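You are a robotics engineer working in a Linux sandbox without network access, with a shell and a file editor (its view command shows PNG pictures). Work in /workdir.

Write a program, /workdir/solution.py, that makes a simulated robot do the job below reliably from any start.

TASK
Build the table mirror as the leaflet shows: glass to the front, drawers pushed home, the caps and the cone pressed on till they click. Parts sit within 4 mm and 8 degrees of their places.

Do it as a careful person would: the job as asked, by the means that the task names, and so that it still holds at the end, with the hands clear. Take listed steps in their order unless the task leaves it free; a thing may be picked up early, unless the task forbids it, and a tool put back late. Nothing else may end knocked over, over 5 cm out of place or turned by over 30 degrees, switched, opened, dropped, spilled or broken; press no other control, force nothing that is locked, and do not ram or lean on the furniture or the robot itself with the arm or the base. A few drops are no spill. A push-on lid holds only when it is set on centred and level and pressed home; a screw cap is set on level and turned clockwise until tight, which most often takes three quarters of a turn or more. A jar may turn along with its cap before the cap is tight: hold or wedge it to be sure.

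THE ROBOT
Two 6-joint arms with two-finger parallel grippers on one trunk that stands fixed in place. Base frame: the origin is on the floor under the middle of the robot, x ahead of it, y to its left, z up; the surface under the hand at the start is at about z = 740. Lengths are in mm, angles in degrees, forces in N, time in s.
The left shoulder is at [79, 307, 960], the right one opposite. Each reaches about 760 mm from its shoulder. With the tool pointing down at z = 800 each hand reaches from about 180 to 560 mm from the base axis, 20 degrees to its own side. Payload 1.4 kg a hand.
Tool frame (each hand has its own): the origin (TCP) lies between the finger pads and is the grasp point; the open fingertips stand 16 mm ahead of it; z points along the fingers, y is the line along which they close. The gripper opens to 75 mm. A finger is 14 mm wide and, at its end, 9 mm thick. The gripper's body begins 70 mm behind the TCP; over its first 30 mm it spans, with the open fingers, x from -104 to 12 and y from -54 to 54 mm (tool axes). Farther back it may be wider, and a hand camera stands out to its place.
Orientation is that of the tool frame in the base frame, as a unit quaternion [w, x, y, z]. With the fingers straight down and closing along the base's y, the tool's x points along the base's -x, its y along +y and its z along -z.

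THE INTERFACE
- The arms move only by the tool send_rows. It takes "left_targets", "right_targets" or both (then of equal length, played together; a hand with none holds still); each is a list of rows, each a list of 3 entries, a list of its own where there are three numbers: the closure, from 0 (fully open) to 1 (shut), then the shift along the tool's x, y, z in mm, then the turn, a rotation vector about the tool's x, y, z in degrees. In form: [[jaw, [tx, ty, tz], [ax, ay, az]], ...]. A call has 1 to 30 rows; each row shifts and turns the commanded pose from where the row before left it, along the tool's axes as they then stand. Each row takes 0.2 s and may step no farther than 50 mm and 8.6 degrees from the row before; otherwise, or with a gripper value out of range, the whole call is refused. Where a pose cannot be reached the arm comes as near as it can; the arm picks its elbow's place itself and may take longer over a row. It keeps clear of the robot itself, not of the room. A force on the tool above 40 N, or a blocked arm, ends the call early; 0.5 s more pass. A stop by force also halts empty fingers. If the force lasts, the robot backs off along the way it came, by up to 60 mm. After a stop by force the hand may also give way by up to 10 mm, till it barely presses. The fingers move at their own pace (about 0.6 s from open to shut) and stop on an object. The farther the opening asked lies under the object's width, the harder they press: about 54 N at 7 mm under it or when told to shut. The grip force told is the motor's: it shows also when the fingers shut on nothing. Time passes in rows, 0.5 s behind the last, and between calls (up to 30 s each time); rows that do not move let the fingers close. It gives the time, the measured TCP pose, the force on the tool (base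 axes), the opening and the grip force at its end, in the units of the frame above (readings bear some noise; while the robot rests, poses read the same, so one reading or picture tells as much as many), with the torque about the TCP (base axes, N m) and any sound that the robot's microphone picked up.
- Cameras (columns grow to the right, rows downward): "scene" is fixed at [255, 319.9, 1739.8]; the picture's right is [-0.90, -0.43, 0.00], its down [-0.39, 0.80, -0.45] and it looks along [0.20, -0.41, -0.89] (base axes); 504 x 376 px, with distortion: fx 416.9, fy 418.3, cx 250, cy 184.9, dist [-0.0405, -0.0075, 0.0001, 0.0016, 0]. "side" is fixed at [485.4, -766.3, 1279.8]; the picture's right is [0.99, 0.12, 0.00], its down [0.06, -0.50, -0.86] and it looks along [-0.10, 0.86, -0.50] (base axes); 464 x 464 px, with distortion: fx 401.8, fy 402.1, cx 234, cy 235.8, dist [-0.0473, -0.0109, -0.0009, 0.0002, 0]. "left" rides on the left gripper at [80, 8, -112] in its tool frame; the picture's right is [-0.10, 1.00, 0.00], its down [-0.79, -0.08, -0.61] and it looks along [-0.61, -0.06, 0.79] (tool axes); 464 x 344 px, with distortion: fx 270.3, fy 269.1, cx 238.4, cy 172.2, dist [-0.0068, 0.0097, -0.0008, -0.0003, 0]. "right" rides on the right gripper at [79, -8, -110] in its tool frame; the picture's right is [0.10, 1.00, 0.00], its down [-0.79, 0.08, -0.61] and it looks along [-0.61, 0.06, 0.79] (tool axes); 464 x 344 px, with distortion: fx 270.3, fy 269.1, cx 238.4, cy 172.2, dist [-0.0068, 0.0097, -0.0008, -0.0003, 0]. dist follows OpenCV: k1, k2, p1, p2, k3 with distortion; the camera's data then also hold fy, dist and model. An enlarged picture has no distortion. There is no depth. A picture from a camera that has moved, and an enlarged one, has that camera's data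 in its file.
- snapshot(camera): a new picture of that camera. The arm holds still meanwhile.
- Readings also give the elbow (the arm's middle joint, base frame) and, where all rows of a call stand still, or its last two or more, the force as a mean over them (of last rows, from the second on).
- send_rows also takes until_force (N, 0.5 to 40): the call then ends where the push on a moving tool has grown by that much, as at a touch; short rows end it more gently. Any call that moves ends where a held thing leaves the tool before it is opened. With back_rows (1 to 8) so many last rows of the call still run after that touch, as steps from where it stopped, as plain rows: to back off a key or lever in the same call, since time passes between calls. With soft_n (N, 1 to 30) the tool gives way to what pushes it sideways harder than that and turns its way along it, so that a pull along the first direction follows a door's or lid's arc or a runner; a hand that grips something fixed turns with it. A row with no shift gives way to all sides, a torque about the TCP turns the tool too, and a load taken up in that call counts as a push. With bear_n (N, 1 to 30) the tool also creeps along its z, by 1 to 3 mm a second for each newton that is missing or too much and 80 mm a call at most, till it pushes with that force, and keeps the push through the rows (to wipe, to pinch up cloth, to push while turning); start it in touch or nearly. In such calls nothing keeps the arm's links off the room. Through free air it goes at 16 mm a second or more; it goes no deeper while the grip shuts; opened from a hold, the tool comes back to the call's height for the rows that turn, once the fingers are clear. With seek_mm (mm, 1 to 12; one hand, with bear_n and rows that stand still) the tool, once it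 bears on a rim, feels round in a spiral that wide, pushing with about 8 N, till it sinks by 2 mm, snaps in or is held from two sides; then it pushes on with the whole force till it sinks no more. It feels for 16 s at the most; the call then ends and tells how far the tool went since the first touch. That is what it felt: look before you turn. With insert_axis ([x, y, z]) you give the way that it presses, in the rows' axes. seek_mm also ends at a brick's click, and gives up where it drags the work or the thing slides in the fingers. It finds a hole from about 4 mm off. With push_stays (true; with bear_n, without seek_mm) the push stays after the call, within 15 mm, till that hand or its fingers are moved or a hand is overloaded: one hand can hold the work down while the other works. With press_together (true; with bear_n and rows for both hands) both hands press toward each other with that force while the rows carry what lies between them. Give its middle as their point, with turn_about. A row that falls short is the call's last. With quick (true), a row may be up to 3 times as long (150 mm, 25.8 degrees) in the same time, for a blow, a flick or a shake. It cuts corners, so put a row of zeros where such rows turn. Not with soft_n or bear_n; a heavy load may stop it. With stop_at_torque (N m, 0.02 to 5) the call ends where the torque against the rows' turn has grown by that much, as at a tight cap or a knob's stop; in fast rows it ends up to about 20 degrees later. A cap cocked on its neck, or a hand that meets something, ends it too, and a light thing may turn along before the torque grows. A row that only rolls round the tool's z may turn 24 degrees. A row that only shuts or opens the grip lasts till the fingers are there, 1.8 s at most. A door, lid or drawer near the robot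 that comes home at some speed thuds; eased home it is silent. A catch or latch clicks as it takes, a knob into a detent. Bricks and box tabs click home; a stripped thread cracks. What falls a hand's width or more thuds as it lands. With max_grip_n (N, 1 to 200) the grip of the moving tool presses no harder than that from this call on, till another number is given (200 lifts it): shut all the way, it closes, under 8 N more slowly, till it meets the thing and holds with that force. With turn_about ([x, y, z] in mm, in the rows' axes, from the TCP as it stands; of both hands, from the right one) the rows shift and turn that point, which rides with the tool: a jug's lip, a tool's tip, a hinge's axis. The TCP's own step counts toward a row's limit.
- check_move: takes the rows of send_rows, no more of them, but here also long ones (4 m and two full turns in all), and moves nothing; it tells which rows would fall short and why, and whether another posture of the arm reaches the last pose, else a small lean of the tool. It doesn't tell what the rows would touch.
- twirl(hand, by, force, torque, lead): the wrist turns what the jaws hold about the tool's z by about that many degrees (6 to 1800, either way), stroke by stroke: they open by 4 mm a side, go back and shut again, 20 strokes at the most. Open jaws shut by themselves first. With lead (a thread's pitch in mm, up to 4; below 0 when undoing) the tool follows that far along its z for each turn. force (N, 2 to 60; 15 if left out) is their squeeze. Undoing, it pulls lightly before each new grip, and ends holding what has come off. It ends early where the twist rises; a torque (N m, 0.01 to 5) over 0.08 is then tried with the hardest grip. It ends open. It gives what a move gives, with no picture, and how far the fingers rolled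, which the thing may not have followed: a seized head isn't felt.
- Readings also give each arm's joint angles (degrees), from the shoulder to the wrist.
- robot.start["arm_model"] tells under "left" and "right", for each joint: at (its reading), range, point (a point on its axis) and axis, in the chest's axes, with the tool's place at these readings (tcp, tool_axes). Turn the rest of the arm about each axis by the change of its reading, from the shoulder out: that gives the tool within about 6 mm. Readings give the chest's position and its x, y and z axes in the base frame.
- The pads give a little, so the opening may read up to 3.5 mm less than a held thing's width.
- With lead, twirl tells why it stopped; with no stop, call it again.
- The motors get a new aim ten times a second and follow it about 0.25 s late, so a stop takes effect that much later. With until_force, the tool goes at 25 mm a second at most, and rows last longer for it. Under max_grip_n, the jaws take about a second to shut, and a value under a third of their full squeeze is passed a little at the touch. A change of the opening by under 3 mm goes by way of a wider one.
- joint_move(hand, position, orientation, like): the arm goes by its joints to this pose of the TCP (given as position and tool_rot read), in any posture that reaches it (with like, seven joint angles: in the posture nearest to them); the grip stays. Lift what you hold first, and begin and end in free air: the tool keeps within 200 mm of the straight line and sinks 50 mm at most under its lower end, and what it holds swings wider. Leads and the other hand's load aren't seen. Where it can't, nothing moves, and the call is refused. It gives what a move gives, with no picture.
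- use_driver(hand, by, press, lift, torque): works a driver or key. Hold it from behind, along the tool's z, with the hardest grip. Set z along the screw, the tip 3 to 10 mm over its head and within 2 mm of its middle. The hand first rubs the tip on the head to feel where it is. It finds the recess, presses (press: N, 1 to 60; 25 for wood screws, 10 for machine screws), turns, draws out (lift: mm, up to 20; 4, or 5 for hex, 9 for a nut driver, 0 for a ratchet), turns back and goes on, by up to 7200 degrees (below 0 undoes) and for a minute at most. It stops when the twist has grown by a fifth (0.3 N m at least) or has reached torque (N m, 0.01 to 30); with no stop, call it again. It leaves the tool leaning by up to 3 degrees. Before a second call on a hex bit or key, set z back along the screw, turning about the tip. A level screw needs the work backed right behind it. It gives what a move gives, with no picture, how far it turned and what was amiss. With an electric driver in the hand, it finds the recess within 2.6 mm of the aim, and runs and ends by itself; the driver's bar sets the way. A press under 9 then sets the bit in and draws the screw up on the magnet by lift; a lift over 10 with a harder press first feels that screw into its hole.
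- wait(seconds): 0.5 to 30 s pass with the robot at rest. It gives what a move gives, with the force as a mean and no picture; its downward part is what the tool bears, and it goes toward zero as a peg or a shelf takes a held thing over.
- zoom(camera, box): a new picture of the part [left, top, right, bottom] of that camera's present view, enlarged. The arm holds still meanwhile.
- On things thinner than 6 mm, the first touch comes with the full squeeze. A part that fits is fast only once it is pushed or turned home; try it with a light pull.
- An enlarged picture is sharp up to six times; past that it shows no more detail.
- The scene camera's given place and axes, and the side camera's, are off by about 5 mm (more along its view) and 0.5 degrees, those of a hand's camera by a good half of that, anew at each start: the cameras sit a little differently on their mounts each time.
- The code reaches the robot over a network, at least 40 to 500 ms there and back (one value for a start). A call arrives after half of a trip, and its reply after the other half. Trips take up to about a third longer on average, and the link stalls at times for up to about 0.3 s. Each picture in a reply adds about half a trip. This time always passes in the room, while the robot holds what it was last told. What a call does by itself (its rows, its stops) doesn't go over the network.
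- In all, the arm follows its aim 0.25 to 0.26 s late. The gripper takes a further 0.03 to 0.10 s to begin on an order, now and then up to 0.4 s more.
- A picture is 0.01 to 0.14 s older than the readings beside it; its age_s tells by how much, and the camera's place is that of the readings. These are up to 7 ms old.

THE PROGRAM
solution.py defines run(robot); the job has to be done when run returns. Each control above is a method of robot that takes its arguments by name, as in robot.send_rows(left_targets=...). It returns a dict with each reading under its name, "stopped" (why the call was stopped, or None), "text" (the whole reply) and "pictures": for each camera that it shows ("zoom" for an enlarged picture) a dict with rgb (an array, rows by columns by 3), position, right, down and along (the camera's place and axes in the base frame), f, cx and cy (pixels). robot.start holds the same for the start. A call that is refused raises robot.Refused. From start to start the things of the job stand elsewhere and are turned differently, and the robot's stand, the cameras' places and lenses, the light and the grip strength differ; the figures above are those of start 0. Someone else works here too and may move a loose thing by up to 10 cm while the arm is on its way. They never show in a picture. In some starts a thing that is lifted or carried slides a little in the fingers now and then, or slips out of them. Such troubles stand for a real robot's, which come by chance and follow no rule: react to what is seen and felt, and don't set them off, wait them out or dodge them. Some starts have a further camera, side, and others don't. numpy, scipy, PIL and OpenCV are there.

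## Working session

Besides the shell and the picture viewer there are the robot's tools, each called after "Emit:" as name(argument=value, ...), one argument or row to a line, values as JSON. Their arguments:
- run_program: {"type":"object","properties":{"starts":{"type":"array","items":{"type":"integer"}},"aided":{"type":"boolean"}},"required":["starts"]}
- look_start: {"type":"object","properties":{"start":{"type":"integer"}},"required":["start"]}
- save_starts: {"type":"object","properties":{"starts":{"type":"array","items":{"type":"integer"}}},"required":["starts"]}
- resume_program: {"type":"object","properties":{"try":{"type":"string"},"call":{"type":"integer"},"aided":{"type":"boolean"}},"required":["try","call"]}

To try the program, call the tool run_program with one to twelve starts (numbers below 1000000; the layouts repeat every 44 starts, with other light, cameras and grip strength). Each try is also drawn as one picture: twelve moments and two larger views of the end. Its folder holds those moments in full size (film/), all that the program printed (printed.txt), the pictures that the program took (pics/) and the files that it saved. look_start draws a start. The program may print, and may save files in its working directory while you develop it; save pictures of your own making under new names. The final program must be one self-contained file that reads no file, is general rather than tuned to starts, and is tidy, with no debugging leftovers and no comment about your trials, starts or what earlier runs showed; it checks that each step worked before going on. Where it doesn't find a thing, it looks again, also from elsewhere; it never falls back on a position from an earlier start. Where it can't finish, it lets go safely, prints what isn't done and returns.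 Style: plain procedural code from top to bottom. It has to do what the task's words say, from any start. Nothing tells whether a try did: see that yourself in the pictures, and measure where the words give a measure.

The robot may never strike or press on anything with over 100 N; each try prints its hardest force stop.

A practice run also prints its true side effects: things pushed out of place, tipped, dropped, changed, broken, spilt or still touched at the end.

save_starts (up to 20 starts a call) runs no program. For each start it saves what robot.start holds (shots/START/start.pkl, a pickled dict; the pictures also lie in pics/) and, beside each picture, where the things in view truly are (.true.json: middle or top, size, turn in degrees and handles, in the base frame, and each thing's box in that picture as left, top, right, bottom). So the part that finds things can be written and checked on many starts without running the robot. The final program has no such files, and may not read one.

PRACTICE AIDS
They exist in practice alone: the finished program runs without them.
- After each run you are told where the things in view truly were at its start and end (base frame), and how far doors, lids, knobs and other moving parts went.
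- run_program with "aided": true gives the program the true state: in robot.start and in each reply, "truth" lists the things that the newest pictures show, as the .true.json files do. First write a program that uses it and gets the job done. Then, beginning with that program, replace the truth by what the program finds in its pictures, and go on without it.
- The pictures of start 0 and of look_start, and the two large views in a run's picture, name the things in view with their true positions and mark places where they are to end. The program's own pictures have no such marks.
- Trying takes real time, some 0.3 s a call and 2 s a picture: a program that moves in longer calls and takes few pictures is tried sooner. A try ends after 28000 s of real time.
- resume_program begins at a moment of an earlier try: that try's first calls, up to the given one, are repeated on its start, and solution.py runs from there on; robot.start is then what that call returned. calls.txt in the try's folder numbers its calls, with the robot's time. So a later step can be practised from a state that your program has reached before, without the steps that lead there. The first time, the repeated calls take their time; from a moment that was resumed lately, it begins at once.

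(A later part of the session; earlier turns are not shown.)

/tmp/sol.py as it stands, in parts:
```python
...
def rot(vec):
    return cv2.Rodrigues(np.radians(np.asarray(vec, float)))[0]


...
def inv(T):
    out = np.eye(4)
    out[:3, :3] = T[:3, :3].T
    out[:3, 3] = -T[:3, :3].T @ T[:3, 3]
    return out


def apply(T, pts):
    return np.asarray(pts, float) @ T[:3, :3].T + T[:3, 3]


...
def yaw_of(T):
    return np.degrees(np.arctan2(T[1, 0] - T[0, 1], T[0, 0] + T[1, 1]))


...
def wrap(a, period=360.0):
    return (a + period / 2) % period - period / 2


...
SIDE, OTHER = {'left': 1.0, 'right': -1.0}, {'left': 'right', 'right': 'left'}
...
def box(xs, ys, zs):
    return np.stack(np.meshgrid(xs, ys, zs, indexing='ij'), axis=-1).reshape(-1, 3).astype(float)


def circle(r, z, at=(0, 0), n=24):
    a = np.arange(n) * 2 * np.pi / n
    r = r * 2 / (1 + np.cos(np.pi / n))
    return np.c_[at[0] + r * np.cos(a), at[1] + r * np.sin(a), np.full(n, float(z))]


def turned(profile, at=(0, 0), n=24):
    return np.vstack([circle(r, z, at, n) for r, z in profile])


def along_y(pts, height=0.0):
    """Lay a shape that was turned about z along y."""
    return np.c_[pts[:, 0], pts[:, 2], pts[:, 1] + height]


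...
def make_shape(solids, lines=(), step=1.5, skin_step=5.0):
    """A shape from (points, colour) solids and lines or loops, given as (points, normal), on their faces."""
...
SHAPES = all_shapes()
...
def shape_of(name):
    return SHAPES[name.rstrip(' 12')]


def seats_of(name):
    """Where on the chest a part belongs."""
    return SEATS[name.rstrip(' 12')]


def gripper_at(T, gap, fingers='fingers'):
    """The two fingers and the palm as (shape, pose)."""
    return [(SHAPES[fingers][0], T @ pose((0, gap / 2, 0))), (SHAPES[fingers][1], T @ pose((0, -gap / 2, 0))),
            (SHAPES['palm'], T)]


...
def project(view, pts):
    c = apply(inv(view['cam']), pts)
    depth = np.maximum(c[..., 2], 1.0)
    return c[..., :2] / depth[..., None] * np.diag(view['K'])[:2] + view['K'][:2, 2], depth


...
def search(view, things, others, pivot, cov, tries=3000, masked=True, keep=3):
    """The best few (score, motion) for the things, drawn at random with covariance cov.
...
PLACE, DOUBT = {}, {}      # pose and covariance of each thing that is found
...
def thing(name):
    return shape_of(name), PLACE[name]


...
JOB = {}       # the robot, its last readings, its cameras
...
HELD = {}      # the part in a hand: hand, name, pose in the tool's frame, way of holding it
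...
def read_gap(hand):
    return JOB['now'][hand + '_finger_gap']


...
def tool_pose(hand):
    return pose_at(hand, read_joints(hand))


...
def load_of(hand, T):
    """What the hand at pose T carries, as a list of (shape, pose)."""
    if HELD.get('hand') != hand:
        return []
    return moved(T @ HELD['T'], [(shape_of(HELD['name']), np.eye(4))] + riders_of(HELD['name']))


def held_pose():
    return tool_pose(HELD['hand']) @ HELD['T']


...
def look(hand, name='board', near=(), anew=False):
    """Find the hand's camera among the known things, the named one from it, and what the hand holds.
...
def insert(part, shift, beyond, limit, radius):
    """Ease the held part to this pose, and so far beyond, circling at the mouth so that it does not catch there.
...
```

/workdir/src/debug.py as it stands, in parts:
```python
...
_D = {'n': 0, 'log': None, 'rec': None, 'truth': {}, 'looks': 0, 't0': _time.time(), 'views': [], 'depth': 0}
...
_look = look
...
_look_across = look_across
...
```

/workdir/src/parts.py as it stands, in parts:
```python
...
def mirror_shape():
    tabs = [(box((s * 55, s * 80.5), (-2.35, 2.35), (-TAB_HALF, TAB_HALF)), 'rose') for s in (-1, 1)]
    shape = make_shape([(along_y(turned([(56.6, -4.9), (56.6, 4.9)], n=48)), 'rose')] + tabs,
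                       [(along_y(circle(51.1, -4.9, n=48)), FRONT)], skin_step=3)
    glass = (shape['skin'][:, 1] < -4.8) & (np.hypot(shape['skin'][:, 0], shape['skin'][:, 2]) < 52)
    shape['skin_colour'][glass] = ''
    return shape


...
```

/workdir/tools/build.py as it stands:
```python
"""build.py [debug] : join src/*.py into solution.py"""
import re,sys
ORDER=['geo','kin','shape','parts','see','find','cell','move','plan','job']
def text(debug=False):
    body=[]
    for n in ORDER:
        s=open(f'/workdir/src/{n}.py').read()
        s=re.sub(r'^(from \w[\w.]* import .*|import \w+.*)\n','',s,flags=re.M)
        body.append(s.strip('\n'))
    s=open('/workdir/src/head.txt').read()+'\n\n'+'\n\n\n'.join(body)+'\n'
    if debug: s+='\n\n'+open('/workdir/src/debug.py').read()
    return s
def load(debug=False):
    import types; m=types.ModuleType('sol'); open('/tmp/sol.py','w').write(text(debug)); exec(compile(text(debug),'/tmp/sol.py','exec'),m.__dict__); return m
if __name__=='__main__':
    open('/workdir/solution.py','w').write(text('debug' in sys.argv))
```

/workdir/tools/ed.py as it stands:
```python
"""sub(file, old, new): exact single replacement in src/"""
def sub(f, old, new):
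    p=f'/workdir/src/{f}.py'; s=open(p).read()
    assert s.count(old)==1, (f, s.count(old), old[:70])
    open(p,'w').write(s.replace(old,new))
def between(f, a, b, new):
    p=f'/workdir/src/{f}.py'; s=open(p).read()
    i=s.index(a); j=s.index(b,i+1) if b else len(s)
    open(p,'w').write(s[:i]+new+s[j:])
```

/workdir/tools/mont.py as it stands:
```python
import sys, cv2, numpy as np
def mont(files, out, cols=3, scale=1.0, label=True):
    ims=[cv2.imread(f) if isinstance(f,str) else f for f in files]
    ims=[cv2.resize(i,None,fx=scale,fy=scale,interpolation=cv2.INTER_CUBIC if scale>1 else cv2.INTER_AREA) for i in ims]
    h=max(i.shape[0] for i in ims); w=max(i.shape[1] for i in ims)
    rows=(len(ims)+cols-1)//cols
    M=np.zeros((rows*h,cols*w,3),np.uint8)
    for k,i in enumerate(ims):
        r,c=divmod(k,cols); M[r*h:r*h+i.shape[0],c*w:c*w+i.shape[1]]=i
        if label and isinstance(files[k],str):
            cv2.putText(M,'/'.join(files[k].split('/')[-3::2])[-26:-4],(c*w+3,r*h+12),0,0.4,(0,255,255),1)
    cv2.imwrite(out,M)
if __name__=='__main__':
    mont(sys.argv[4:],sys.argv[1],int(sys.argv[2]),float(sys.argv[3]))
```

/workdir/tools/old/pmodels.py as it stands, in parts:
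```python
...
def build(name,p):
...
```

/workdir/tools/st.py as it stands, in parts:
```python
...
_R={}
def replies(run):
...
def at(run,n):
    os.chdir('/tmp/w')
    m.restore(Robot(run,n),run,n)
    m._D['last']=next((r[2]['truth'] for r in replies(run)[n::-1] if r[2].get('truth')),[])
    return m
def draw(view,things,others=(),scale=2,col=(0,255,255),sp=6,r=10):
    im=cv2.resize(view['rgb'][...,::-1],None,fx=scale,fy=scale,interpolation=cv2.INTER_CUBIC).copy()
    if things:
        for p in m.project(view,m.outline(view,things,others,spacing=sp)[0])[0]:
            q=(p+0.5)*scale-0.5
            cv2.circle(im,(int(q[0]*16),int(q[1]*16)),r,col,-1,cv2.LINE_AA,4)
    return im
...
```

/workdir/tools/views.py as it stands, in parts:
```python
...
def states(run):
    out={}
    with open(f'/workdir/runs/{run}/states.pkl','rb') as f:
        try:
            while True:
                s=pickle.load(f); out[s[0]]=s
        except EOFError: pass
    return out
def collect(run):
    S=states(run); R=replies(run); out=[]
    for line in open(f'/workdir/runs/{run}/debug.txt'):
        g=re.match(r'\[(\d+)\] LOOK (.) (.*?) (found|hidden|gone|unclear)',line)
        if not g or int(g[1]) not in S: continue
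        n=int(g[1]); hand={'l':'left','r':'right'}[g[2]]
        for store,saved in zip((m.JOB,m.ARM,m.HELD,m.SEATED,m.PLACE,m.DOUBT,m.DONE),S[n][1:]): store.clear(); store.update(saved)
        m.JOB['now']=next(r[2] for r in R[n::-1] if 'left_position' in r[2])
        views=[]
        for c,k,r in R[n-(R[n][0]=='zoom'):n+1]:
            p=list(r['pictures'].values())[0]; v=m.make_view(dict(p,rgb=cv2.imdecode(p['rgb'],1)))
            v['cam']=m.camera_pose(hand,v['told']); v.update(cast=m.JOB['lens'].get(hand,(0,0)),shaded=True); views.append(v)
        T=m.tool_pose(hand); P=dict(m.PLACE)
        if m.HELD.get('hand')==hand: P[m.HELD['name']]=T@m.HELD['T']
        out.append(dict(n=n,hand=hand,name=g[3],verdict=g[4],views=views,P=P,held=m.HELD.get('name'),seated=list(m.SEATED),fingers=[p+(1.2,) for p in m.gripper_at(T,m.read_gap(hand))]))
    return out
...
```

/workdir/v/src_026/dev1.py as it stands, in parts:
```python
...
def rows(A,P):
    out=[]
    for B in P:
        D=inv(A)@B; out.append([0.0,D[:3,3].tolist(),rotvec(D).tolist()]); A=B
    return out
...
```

View /workdir/v/a.png

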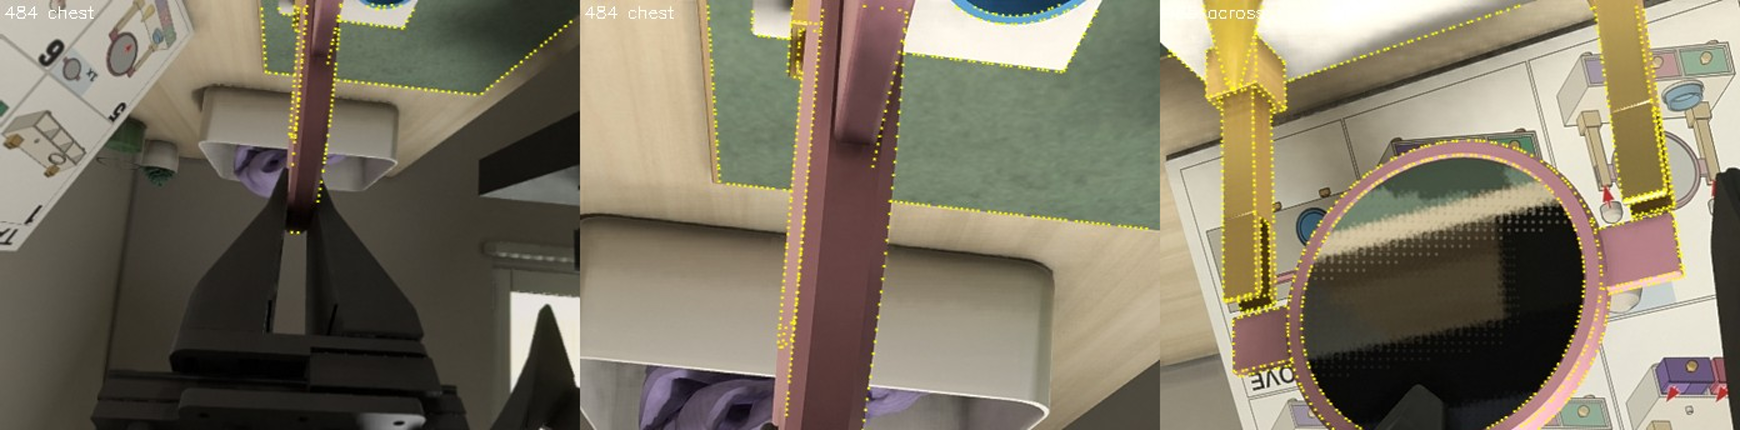

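```bash
cd /workdir; cat > /tmp/mir.py <<'EOF'
import re,glob,numpy as np,sys
def vec(s): return np.array(list(map(float,s.split())))
for f in sorted(glob.glob('runs/'+sys.argv[1]+'*/debug.txt')):
    own=acr=None; lags=[]; on=False; k=0; posts=[]
    for l in open(f):
        m=re.search(r'MEASURE post.*r\[([^]]*)\] err',l)
        if m and not on: posts.append(vec(m[1]))
        m=re.search(r'TAKE mirror (\w+) pitch (-?\d+)',l)
        if m: on=True; g=m[1][0]+m[2]; k=0
        if not on: continue
        m=re.search(r'held mirror (slid|by)[ A-Z]*\[[^]]*\] inchest \[([^]]*)\] r\[([^]]*)\] err \[([^]]*)\]',l)
        if m:
            if m[1]=='slid': own=[vec(x) for x in m.groups()[1:]]
            else: acr=[vec(x) for x in m.groups()[1:]]
            lags=[]
        m=re.search(r'lag \[([^]]*)\]',l)
        if m: lags.append(vec(m[1]))
        if ('STUCK mirror' in l or 'WENT_IN mirror' in l) and acr:
            print(f.split('/')[1][:3]+'/'+f.split('/')[1][9:].ljust(2),g,k,'OK ' if 'WENT' in l else 'xx ','yaw own-acr',round(own[1][2]-acr[1][2],1),'err',acr[2],'lags',*[x for x in lags[:2]]); k+=1
EOF
python3 /tmp/mir.py '02[567]' | sed 's/  */ /g; s/\[ /[/g; s/ \]/]/g'
```

```text
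025/10 r45 0 OK yaw own-acr 0.1 err [0.3 0.9 1.2] lags [-0.2 -1.6 -0.7] [0.5 -0.6 0.6]
025/12 r30 0 xx yaw own-acr 0.1 err [-0.6 0.7 0.3] lags [-0.1 -1.6 -5.8]
025/12 r30 1 xx yaw own-acr 0.0 err [-1.1 0.8 0.8] lags [3.6 -1.6 -5.2]
025/12 r30 2 OK yaw own-acr 0.2 err [-0.1 0.8 0.8] lags [-0.5 -0.8 1.2] [-0.9 -1.1 2.5]
025/4 r30 0 OK yaw own-acr 0.2 err [-0.2 -0.1 0.6] lags [0. 0.2 -1.4] [-0. 0.5 -1.6]
025/6 r45 0 OK yaw own-acr 0.0 err [0. 0.1 1.6] lags [-1.1 -0.8 -0.2] [0.1 -0.4 -1.6]
025/7 r45 0 OK yaw own-acr 0.2 err [0.8 1.2 1.3] lags [0.7 -0. -2.8] [1.1 -0.2 -0.7]
025/9 r45 0 OK yaw own-acr 0.1 err [0.8 1. 2.] lags [-0.4 0.1 -0.4] [0. -0.5 -0.5]
026/1 r45 0 xx yaw own-acr 0.6 err [0.1 -1.8 0.9] lags [3.4 -1.6 -4.2]
026/1 r45 1 OK yaw own-acr 0.3 err [0.6 1.7 0.6] lags [0.6 0.1 -0.8] [-0.2 0.3 -0.]
026/13 r45 0 OK yaw own-acr 0.1 err [1.1 1.2 2.3] lags [-0.5 -0.5 -0.] [-1.5 -0.7 1.9]
026/15 r56 0 xx yaw own-acr -0.1 err [-0.4 0.1 1.4] lags [2. -3.8 -7.9]
026/15 r56 1 OK yaw own-acr 0.0 err [0.2 1. 1.] lags [0.5 -0.2 -2.8] [0.9 -0.7 -2.8]
026/17 r30 0 OK yaw own-acr -0.2 err [-0.2 -0.1 1.2] lags [0.4 -0.9 -0.7] [-0.1 -0. 1.1]
026/18 r15 0 OK yaw own-acr 1.1 err [-0.2 -0.6 2.] lags [0.8 0.8 -0.9] [1.4 -0.3 0.5]
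026/3 r45 0 OK yaw own-acr 0.1 err [-0.2 1. 0.3] lags [1.5 0.9 -2.1] [0.8 0.5 -1.7]
027/19 r45 0 xx yaw own-acr 1.1 err [-0.4 -0.5 1.5] lags [5.4 -0.2 -5.9]
027/19 r45 1 xx yaw own-acr 1.2 err [0. -1.3 2.3] lags [1.3 -4. -8.]
027/19 r45 2 xx yaw own-acr 1.1 err [-0.2 -0.8 2.3] lags [3.8 -2. -5.8]
027/19 r45 3 xx yaw own-acr 1.2 err [-0.1 -1.5 2.3] lags [2.3 -5.2 -7.]
027/19 r45 4 xx yaw own-acr 0.8 err [-0.5 -1.5 1.8] lags [0.6 -4.5 -7.1]
027/19 r45 5 xx yaw own-acr 1.0 err [-1.2 -1.2 1.8] lags [3. -3.5 -7.1]
027/19 r45 6 xx yaw own-acr 1.0 err [-0.8 -0.7 1.3] lags [1.5 -1.5 -7.]
027/19 r45 7 xx yaw own-acr 0.5 err [-1.2 -2. 2.8] lags [3. -3.7 -8.4]
027/19 r45 0 OK yaw own-acr 1.0 err [1. 0.3 1.] lags [6.1 0.6 -3.5] [-2.9 0.3 7.7]
027/46 r45 0 OK yaw own-acr 0.4 err [0. -0.3 1.8] lags [0.1 0.6 -2.7] [0.6 0.5 -1.7]
027/54 r56 0 OK yaw own-acr 0.5 err [-0.2 1.4 -0.5] lags [2.1 -0.3 -1.3] [1.2 -0.2 -0.5]
027/55 r45 0 xx yaw own-acr 1.1 err [-1.2 -1.4 1.6] lags [4.4 -0.5 -6.1]
027/55 r45 1 OK yaw own-acr -0.1 err [0. 0.9 1.2] lags [-0.7 1. -0.2] [0.2 0.8 -0.8]
027/58 r30 0 xx yaw own-acr 0.0 err [-0.7 -1.1 1.2] lags [1.2 -2.7 -6.9]
027/58 r30 1 xx yaw own-acr -0.0 err [-1.4 -1.7 1.1] lags [0.8 -2.3 -6.9]
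027/58 r30 2 xx yaw own-acr 0.0 err [-1.1 -1.3 0.7] lags [4. -0.7 -6.]
027/58 r30 3 xx yaw own-acr 0.0 err [-1.3 -1. 0.9] lags [1. -3.3 -6.6]
027/58 r30 4 OK yaw own-acr 0.1 err [-0.7 -1.3 2.1] lags [-1. -0.1 -1.2] [-0.9 0.1 0.5]
027/62 r15 0 xx yaw own-acr 0.9 err [0.3 -1.1 1.6] lags [-1.3 -1.3 -7.]
027/62 r15 1 OK yaw own-acr 1.1 err [0. -1.2 2.5] lags [1.2 0.7 -1.7] [0.7 1.4 -0.6]
```

```bash
cd /workdir; cat > /tmp/mir2.py <<'EOF'
import re,glob,numpy as np,sys
sys.path.insert(0,'tools'); import st
def vec(s): return np.array(list(map(float,s.split())))
for f in sorted(glob.glob('runs/'+sys.argv[1]+'*/debug.txt')):
    run=f.split('/')[1]; R=None; rows={'slid':[],'by':[]}
    for l in open(f):
        m=re.search(r'^\[(\d+)\].*held mirror (slid|by)[ A-Z]*\[[^]]*\] inchest \[([^]]*)\] r\[([^]]*)\] err \[([^]]*)\]',l)
        if m and abs(vec(m[3])[0])<20 and 165<vec(m[3])[2]<190:
            R=R or st.replies(run); n=int(m[1])
            tr={}
            for r in R[n-4:n+1]:
                for t in r[2].get('truth') or []: tr[t['name']]=t
            ch=[t for k,t in tr.items() if 'chest' in k]; mi=[t for k,t in tr.items() if 'round' in k]
            if ch and mi: rows[m[2]].append((vec(m[4])[2]-((mi[0]['yaw']-ch[0]['yaw']+180)%360-180),vec(m[5])[1]))
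    if rows['slid']: print(run,len(rows['slid']),'own yaw err, y err',np.mean(rows['slid'],0).round(1),'across',np.mean(rows['by'],0).round(1))
    st._R.clear()
EOF
OMP_NUM_THREADS=1 python3 /tmp/mir2.py '02[567]'
```

```text
025_start10 3 own yaw err, y err [0.1 0.2] across [0.1 0.8]
025_start12 7 own yaw err, y err [0.2 1. ] across [0.  0.8]
025_start4 2 own yaw err, y err [-0.8 -0.4] across [-1.  -0.4]
025_start6 4 own yaw err, y err [0.3 0.2] across [0.  0.3]
025_start7 4 own yaw err, y err [0.9 0. ] across [ 0.2 -0.4]
025_start9 3 own yaw err, y err [0.4 0.9] across [0.5 0.9]
026_start1 8 own yaw err, y err [ 1.2 -1.3] across [ 0.4 -0.4]
026_start13 2 own yaw err, y err [0.  1.1] across [0.  1.8]
026_start15 7 own yaw err, y err [0.6 0.2] across [0.6 0.5]
026_start17 3 own yaw err, y err [ 0.7 -0.2] across [ 1.  -0.4]
026_start18 4 own yaw err, y err [ 0.9 -0.4] across [ 0.  -0.5]
026_start3 3 own yaw err, y err [0.2 1. ] across [0.2 0.8]
027_start19 25 own yaw err, y err [ 1.8 -1.6] across [ 0.9 -1.4]
027_start46 4 own yaw err, y err [ 1.2 -0.9] across [ 0.8 -0.1]
027_start54 2 own yaw err, y err [-0.2  1.1] across [-0.4  1.9]
027_start55 4 own yaw err, y err [ 0.9 -0.8] across [ 0.5 -0.4]
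027_start58 12 own yaw err, y err [ 0.4 -0.8] across [ 0.3 -1.2]
027_start62 6 own yaw err, y err [ 1.2 -1.4] across [ 0.2 -1.2]
```

```bash
cd /workdir; cat > /tmp/t2.py <<'EOF'
import sys; sys.path.insert(0,'/workdir/tools')
from st import *
run,n=sys.argv[1],int(sys.argv[2])
m=at(run,n-2)
h=m.HELD['hand']
spots=m.box((-80,80),(0,),(-m.TAB_HALF,)); goal=m.PLACE['chest']@m.seats_of('mirror')[0]
m.look(h,'chest',np.vstack([m.apply(goal,spots),m.apply(m.held_pose(),spots)]))
T=m.tool_pose(h); th=[m.thing(n) for n in m.PLACE]+m.load_of(h,T); ot=[p+(1.0,) for p in m.gripper_at(T,m.read_gap(h))]
ims=[]
for v in m.JOB['views']:
    c=int(np.median(m.project(v,m.apply(m.held_pose(),m.shape_of('mirror')['corners']))[0][:,0]).clip(70,390))
    for t in ([],th):
        ims.append(draw(v,t,ot,3,sp=6,r=18)[:,3*(c-70):3*(c+70)])
cv2.imwrite('/workdir/v/a.png',np.hstack(ims))
EOF
OMP_NUM_THREADS=1 python3 /tmp/t2.py 027_start19 484
```

```text
LOOK r chest found fix [-0.7  0.9  0.4] m 369/414 0.82(0.91,0.86,293) 0.80(0.89,0.85,299)
   chest moved [ 0.5 -0.6  0.   0.   0.  -0.2] est [472.1  28.3 785. ] y-90.6 t0.0 true [459.0, 31.0, 785.0] y-90.0 t0
   held mirror slid [-0.7 -0.6  0.1 -0.6  0.6 -0.7] inchest [ -1.   26.2 175.1] r[-0.1 -0.8  1.1] err [-0.8 -0.8  1.1] ttilt 1Traceback (most recent call last):
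  File "/tmp/t2.py", line 14, in <module>
    cv2.imwrite('/workdir/v/a.png',np.hstack(ims))
                                   ~~~~~~~~~^^^^^
    return _nx.concatenate(arrs, 1, dtype=dtype, casting=casting)
           ~~~~~~~~~~~~~~~^^^^^^^^^^^^^^^^^^^^^^^^^^^^^^^^^^^^^^^
ValueError: all the input array dimensions except for the concatenation axis must match exactly, but along dimension 0, the array at index 0 has size 1032 and the array at index 2 has size 1044
```

View /workdir/v/a.png

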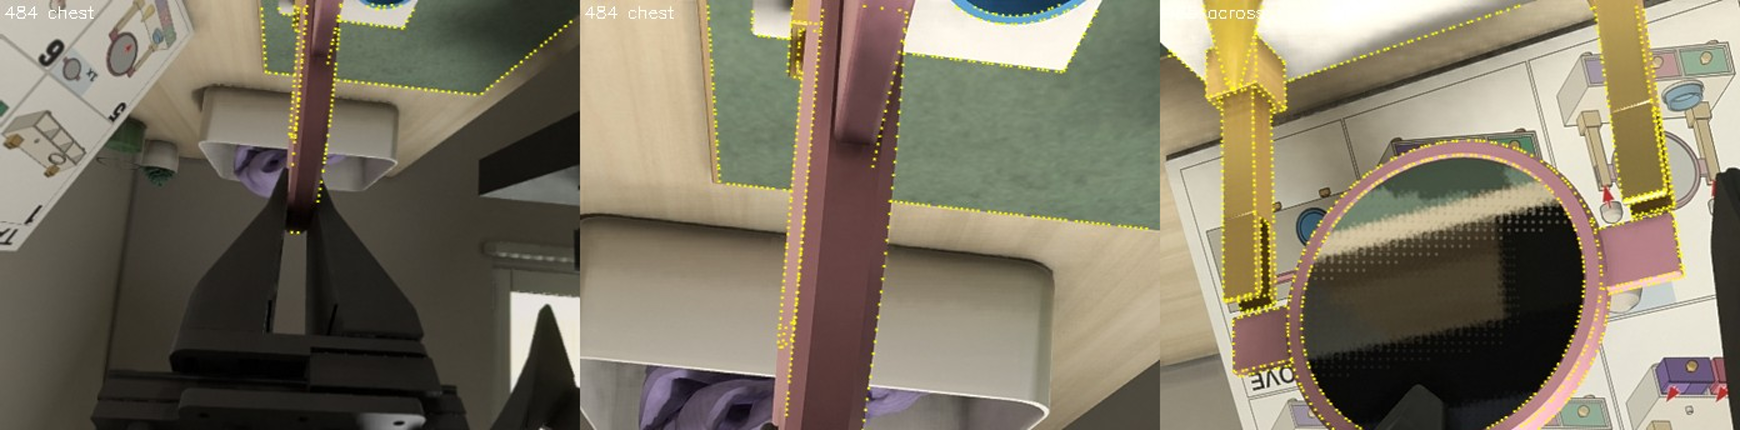

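```bash
cd /workdir; sed -i 's/\[:,3\*(c-70)/[:1030,3*(c-70)/' /tmp/t2.py; OMP_NUM_THREADS=1 python3 /tmp/t2.py 027_start19 484 >/dev/null
```

```text
(no output)
```

View /workdir/v/a.png

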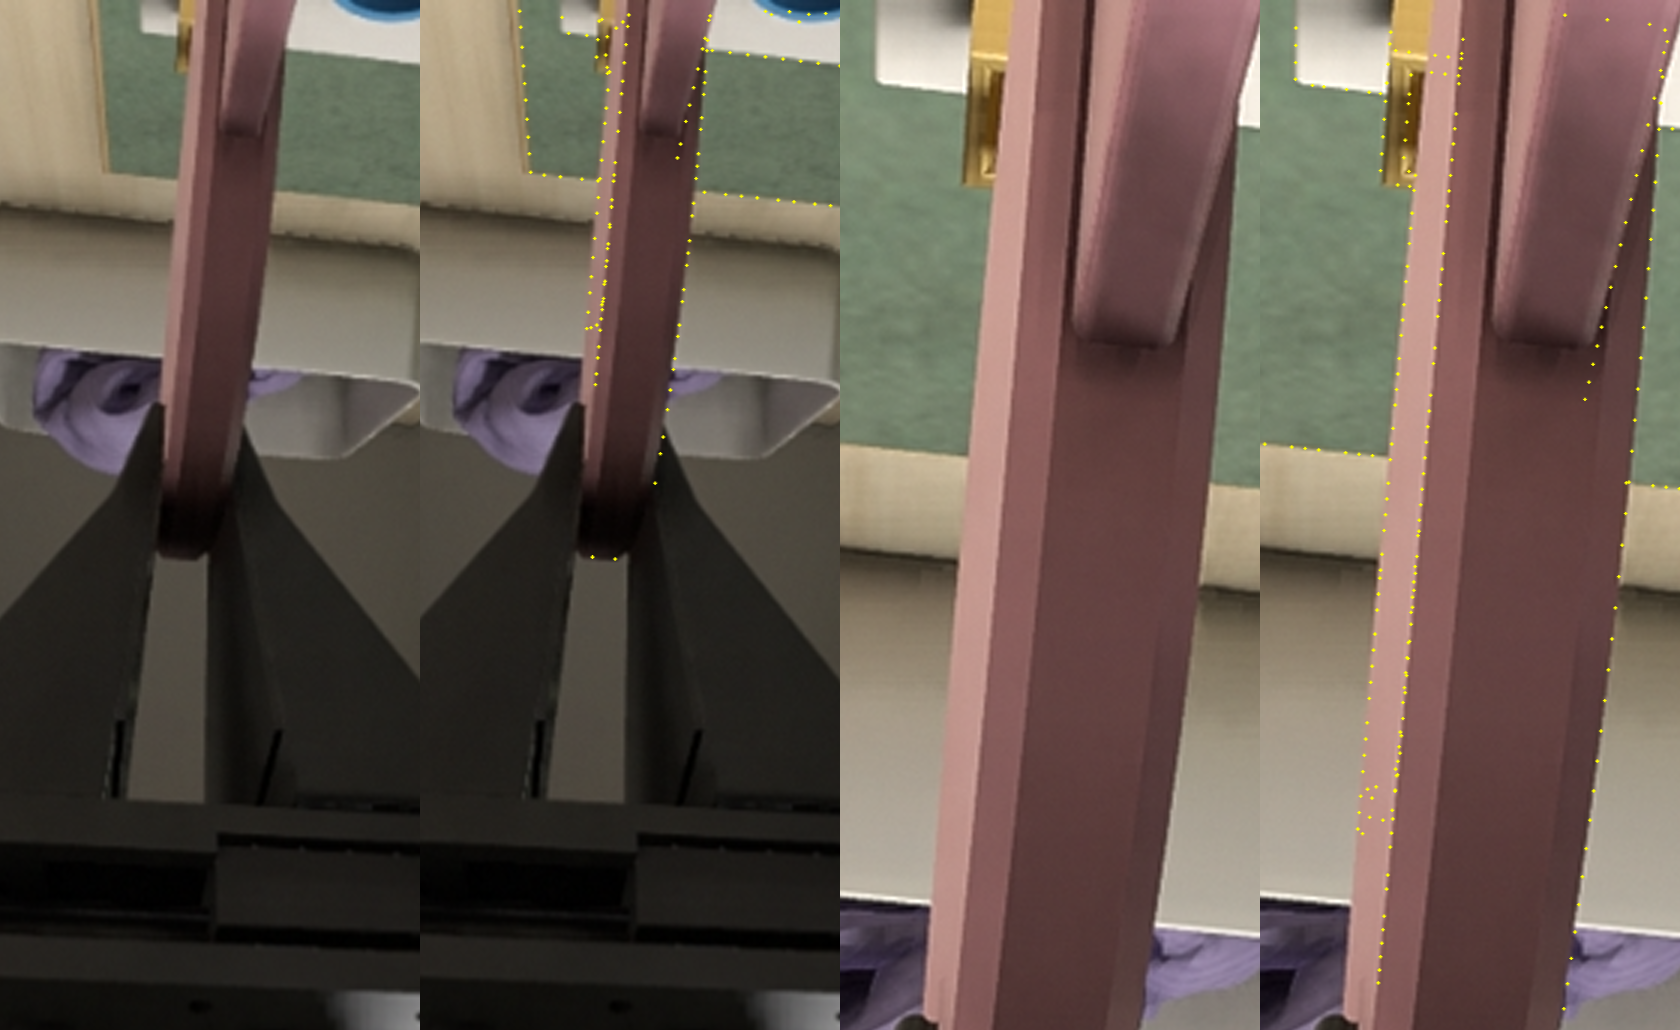

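```bash
cd /workdir; cat > tools/t_mirror.py <<'EOF'
"""t_mirror.py VARIANT RUN... : replay the mirror's line-up looks with another shape; errors against the truth"""
import sys,re; sys.path.insert(0,'/workdir/tools')
import st; from st import *
def vec(s): return np.array(list(map(float,s.split())))
m=st.m; m._say=lambda *a:None
def shape(R=56.6,h=4.9,c=2.0,t=2.35,g=51.1):
    prof=[(R-c,-h),(R,c-h),(R,h-c),(R-c,h)] if c else [(R,-h),(R,h)]
    tabs=[(m.box((s*55,s*80.5),(-t,t),(-m.TAB_HALF,m.TAB_HALF)),'rose') for s in (-1,1)]
    sh=m.make_shape([(m.along_y(m.turned(prof,n=48)),'rose')]+tabs,[(m.along_y(m.circle(g,-h,n=48)),m.FRONT)],skin_step=3)
    sh['skin_colour'][(sh['skin'][:,1]<0.1-h)&(np.hypot(sh['skin'][:,0],sh['skin'][:,2])<52)]=''
    return sh
variants=eval(sys.argv[1]); shapes=[shape(**v) for v in variants]
tot=[[] for _ in shapes]
for run in sys.argv[2:]:
    ns=[]
    for l in open(f'/workdir/runs/{run}/debug.txt'):
        x=re.search(r'^\[(\d+)\] ACROSS.*held mirror by \[[^]]*\] inchest \[([^]]*)\]',l)
        if x and 165<vec(x[2])[2]<190: ns.append(int(x[1]))
    out=run
    for k,sh in enumerate(shapes):
        m.SHAPES['mirror']=sh; rows=[]
        for n in ns[:3]:
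            at(run,n-3); R=replies(run); tr={}
            for r in R[n-4:n+1]:
                for t in r[2].get('truth') or []: tr[t['name']]=t
            ch=[t for k_,t in tr.items() if 'chest' in k_][0]; mi=[t for k_,t in tr.items() if 'round' in k_][0]
            ty=(m.rot((0,0,-ch['yaw']))@(np.array(mi['centre'])-ch['centre']))[1]; tyaw=m.wrap(mi['yaw']-ch['yaw'])
            h=m.HELD['hand']; spots=m.box((-80,80),(0,),(-m.TAB_HALF,))
            near=np.vstack([m.apply(m.PLACE['chest']@m.seats_of('mirror')[0],spots),m.apply(m.held_pose(),spots)])
            for rep in range(2):
                m.JOB['robot'].n=n-3
                m._look(h,'chest',near); A=m.inv(m.PLACE['chest'])@m.held_pose(); sc=m._D['loc'][-2]
                m._look_across(m.OTHER[h],near); B=m.inv(m.PLACE['chest'])@m.held_pose()
            rows.append([m.yaw_of(A)-tyaw,A[1,3]-ty,m.yaw_of(B)-tyaw,B[1,3]-ty,float(sc[5:9])])
        r=np.mean(rows,0); tot[k].append(r); out+=' | %4.1f %4.1f  %4.1f %4.1f %.2f'%tuple(r)
    print(out,flush=True); st._R.clear()
print('mean',*[np.mean(t,0).round(2).tolist() for t in tot]); print('sd',*[np.std(t,0).round(2).tolist() for t in tot])
EOF
export OMP_NUM_THREADS=1; V='[dict(c=0),dict(c=2),dict(c=2,h=5.0)]'; (python3 tools/t_mirror.py "$V" 027_start19 027_start58 027_start62 027_start55 027_start46 027_start54 > /tmp/a1.txt 2>&1 & python3 tools/t_mirror.py "$V" 026_start1 026_start13 026_start15 026_start17 026_start18 026_start3 > /tmp/a2.txt 2>&1; wait); cat /tmp/a1.txt /tmp/a2.txt
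```

```text
Shell command timed out.
Tool interaction exceeded 880.0 seconds.
```

```bash

```

```text
(no output)
```

```bash
cd /workdir; pgrep -af t_mirror; cat /tmp/a1.txt /tmp/a2.txt; free -m | head -2
```

```text
027_start19 |  2.1 -1.1   1.0 -1.0 0.90 |  1.9 -1.1   0.8 -1.3 0.86 |  2.0 -1.2   0.8 -1.5 0.86
026_start1 |  1.3 -1.9   0.6 -0.9 0.75 |  0.7 -1.4   0.4 -1.0 0.77 |  0.7 -1.4  -0.1 -1.0 0.77
               total        used        free      shared  buff/cache   available
Mem:            3987         361        3570          13         286        3625
```

```bash
cd /workdir; sed -i "s/m.JOB\['robot'\].n=n-3/m.JOB['robot'].n=n-3; m._D['views']=[]/" tools/t_mirror.py
cat > /tmp/e.py <<'EOF'
import sys; sys.path.insert(0,'tools')
from ed import *
sub('parts',"turned([(56.6, -4.9), (56.6, 4.9)], n=48)","turned([(54.6, -4.9), (56.6, -2.9), (56.6, 2.9), (54.6, 4.9)], n=48)")
EOF
python3 /tmp/e.py; OMP_NUM_THREADS=1 timeout 100 python3 /tmp/t2.py 027_start19 484
```

```text
LOOK r chest found fix [-0.7  0.9  0.4] m 371/415 0.78(0.87,0.86,400) 0.79(0.86,0.88,406)
   chest moved [ 0.5 -0.6  0.   0.   0.  -0.2] est [472.2  28.3 785. ] y-90.6 t0.0 true [459.0, 31.0, 785.0] y-90.0 t0
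   held mirror slid [-0.  -0.7 -0.4 -0.6  0.9 -0.6] inchest [  0.1  26.2 174.9] r[-0.1 -1.1  1.1] err [ 0.4 -0.8  0.9] ttilt 1
```

View /workdir/v/a.png

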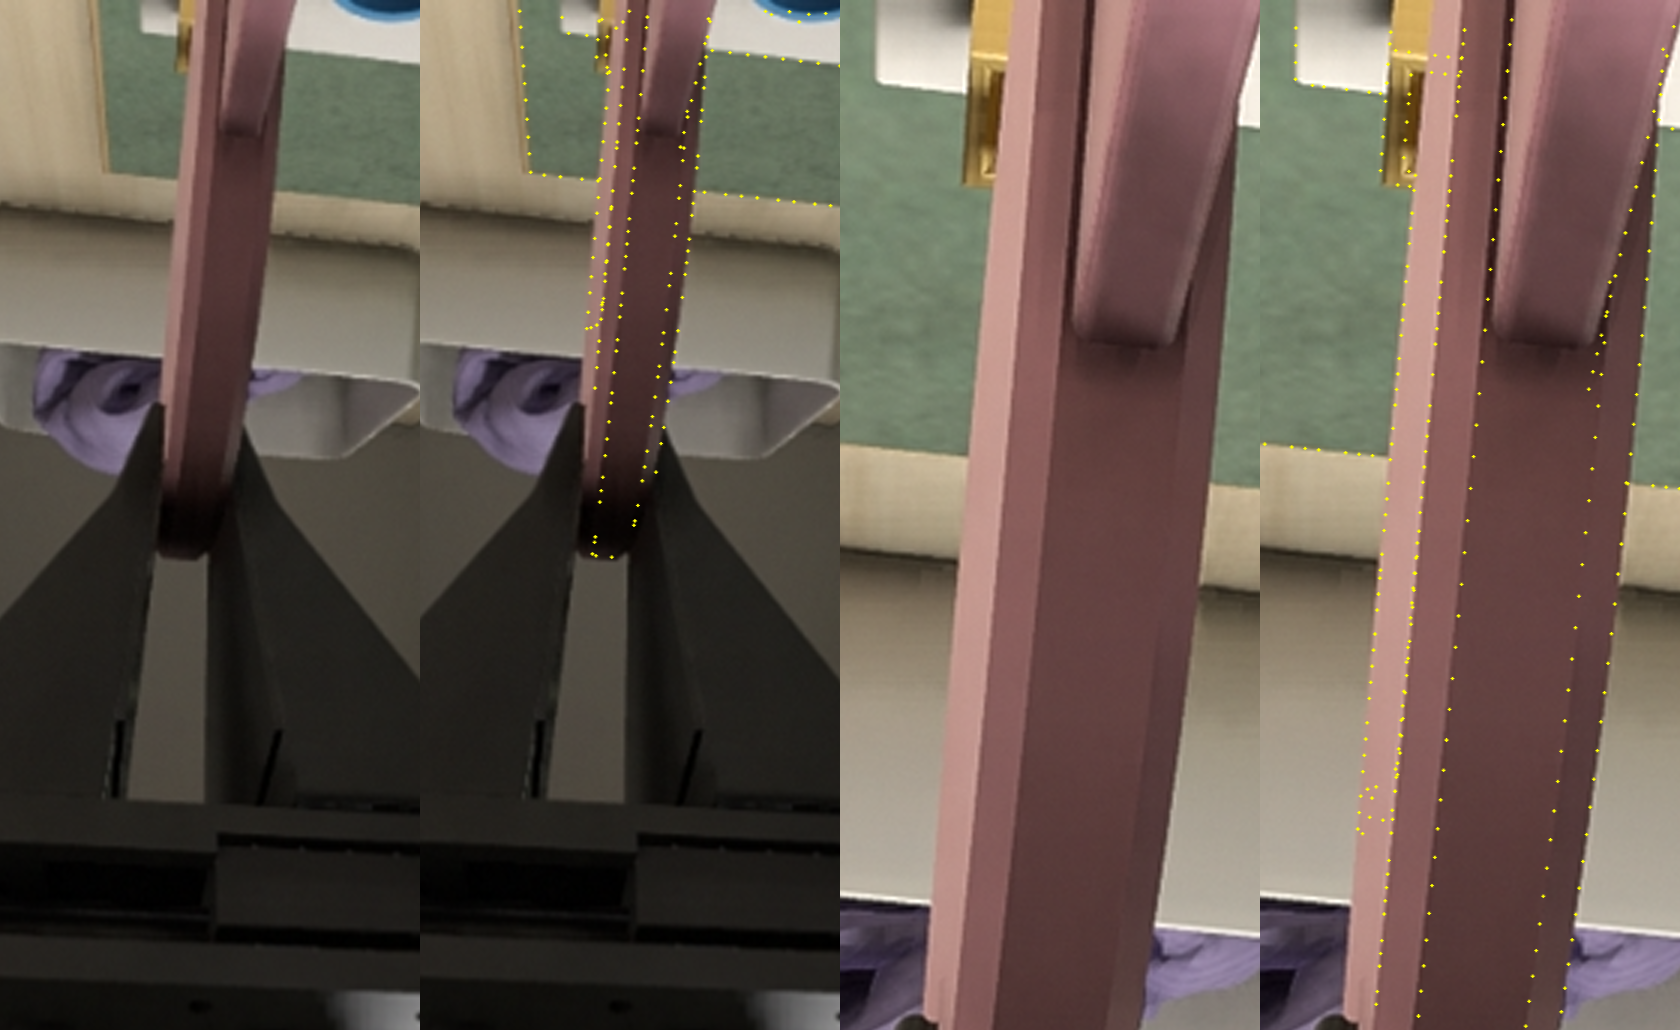

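```bash
cd /workdir; cat > /tmp/t3.py <<'EOF'
import sys,re,pickle,glob; sys.path.insert(0,'/workdir/tools')
import build, numpy as np
m=build.load(); np.set_printoptions(precision=1,suppress=True,linewidth=200)
for run in sorted(glob.glob('/workdir/runs/02[67]*')):
    rows=[]; last=None
    with open(run+'/states.pkl','rb') as f:
        try:
            while True:
                s=pickle.load(f); H=s[3]
                if H.get('name')=='mirror' and (last is None or not np.allclose(last,H['T'])):
                    last=H['T']; n=last[:3,1]*np.sign(last[1,1]); cam=s[2][H['hand']]['mount'][:3,3]
                    rows.append((np.degrees(n[0]),np.degrees(n[2]),(last[:3,3]@n),(cam-last[:3,3])@n))
        except EOFError: pass
    if rows: print(run[-11:],'mount',cam,' '.join('(%.1f %.1f|%.1f %.1f)'%r for r in rows[:6]))
EOF
OMP_NUM_THREADS=1 timeout 200 python3 /tmp/t3.py
```

```text
/026_start1 mount [  83.3   -9.9 -110.8] (0.0 -0.0|-0.0 -9.9) (0.3 -1.1|-0.0 -7.3) (0.9 -1.7|0.4 -5.8) (0.4 -1.2|-0.2 -6.7) (0.9 -1.7|0.3 -5.5) (0.3 -1.2|-0.2 -6.8)
026_start13 mount [  78.4   -5.9 -109.3] (0.0 -0.0|-0.0 -5.9) (0.3 0.1|-0.2 -5.5) (0.4 0.3|-0.0 -5.9) (0.0 -0.2|-2.0 -3.4) (0.3 0.3|-0.2 -5.9) (0.3 0.4|0.0 -6.4)
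026_start15 mount [  84.5   -9.6 -114.5] (0.0 -0.0|-0.0 -9.6) (0.2 0.4|-0.2 -9.9) (0.4 0.5|0.0 -10.0) (-0.6 0.1|-1.2 -9.6) (0.1 0.3|-0.1 -10.1) (-0.7 -0.2|-1.0 -9.3)
026_start17 mount [  79.   -10.8 -112.1] (0.0 -0.0|-0.0 -10.8) (-0.0 0.2|-0.2 -11.0) (0.1 0.3|-0.1 -11.1) (0.1 -0.2|-0.4 -9.7) (0.0 0.3|-0.1 -11.3) (0.5 0.2|0.6 -11.2)
026_start18 mount [  84.3   -9.  -116.7] (0.0 -0.0|-0.0 -9.0) (0.6 -1.0|-0.1 -5.9) (0.5 -0.8|-0.2 -6.5) (-0.3 0.6|1.4 -12.0) (0.2 0.3|-0.1 -9.2) (-0.1 0.4|0.6 -10.5)
/026_start3 mount [  79.2   -9.7 -110.2] (0.0 -0.0|-0.0 -9.7) (-0.0 0.3|-0.3 -10.1) (0.4 0.1|-0.2 -9.2) (-0.2 -0.3|-1.2 -8.2) (0.3 0.1|-0.3 -9.3) (0.4 -0.2|0.6 -9.3)
027_start19 mount [  77.4   -8.3 -109.9] (0.0 -0.0|-0.0 -8.3) (0.2 -1.3|0.6 -6.1) (0.6 -1.5|0.9 -5.6) (-0.1 -1.0|1.0 -7.6) (0.7 -1.5|0.9 -5.4) (0.1 -0.8|1.6 -8.2)
027_start46 mount [  79.5   -7.5 -115.8] (0.0 -0.0|-0.0 -7.5) (0.2 -0.8|0.2 -5.9) (0.6 -0.9|0.6 -5.4) (0.3 -0.5|-0.3 -5.7) (0.6 -1.0|0.5 -5.0) (0.3 -0.7|-0.4 -5.2)
027_start54 mount [  82.4    8.5 -114.3] (0.0 -0.0|-0.0 -10.1) (0.2 0.3|-0.1 -10.4) (0.4 0.4|0.2 -10.5) (-0.1 0.0|-0.9 -9.4) (0.3 0.3|-0.1 -10.3) (0.4 1.0|-0.3 -11.4)
027_start55 mount [  77.2   -8.  -108.5] (0.0 -0.0|-0.0 -8.0) (0.1 -1.4|0.6 -6.0) (0.5 -1.5|1.0 -5.4) (0.1 -0.8|0.4 -6.8) (0.5 -1.6|0.8 -5.0) (0.0 -0.6|1.1 -7.9)
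027_start58 mount [  79.8   -7.1 -107.8] (0.0 -0.0|-0.0 -7.1) (0.1 -0.4|0.6 -6.7) (0.4 -0.6|0.8 -6.3) (1.3 -0.1|2.3 -7.4) (0.8 -0.8|0.7 -5.3) (1.3 -0.1|1.9 -7.1)
027_start62 mount [  77.5   -7.6 -107.7] (0.0 -0.0|-0.0 -7.6) (0.3 -0.5|0.3 -6.4) (0.7 -1.0|0.5 -5.2) (-0.1 -0.1|1.1 -8.6) (0.8 -1.0|0.5 -5.1) (0.0 -0.0|1.0 -8.5)
```

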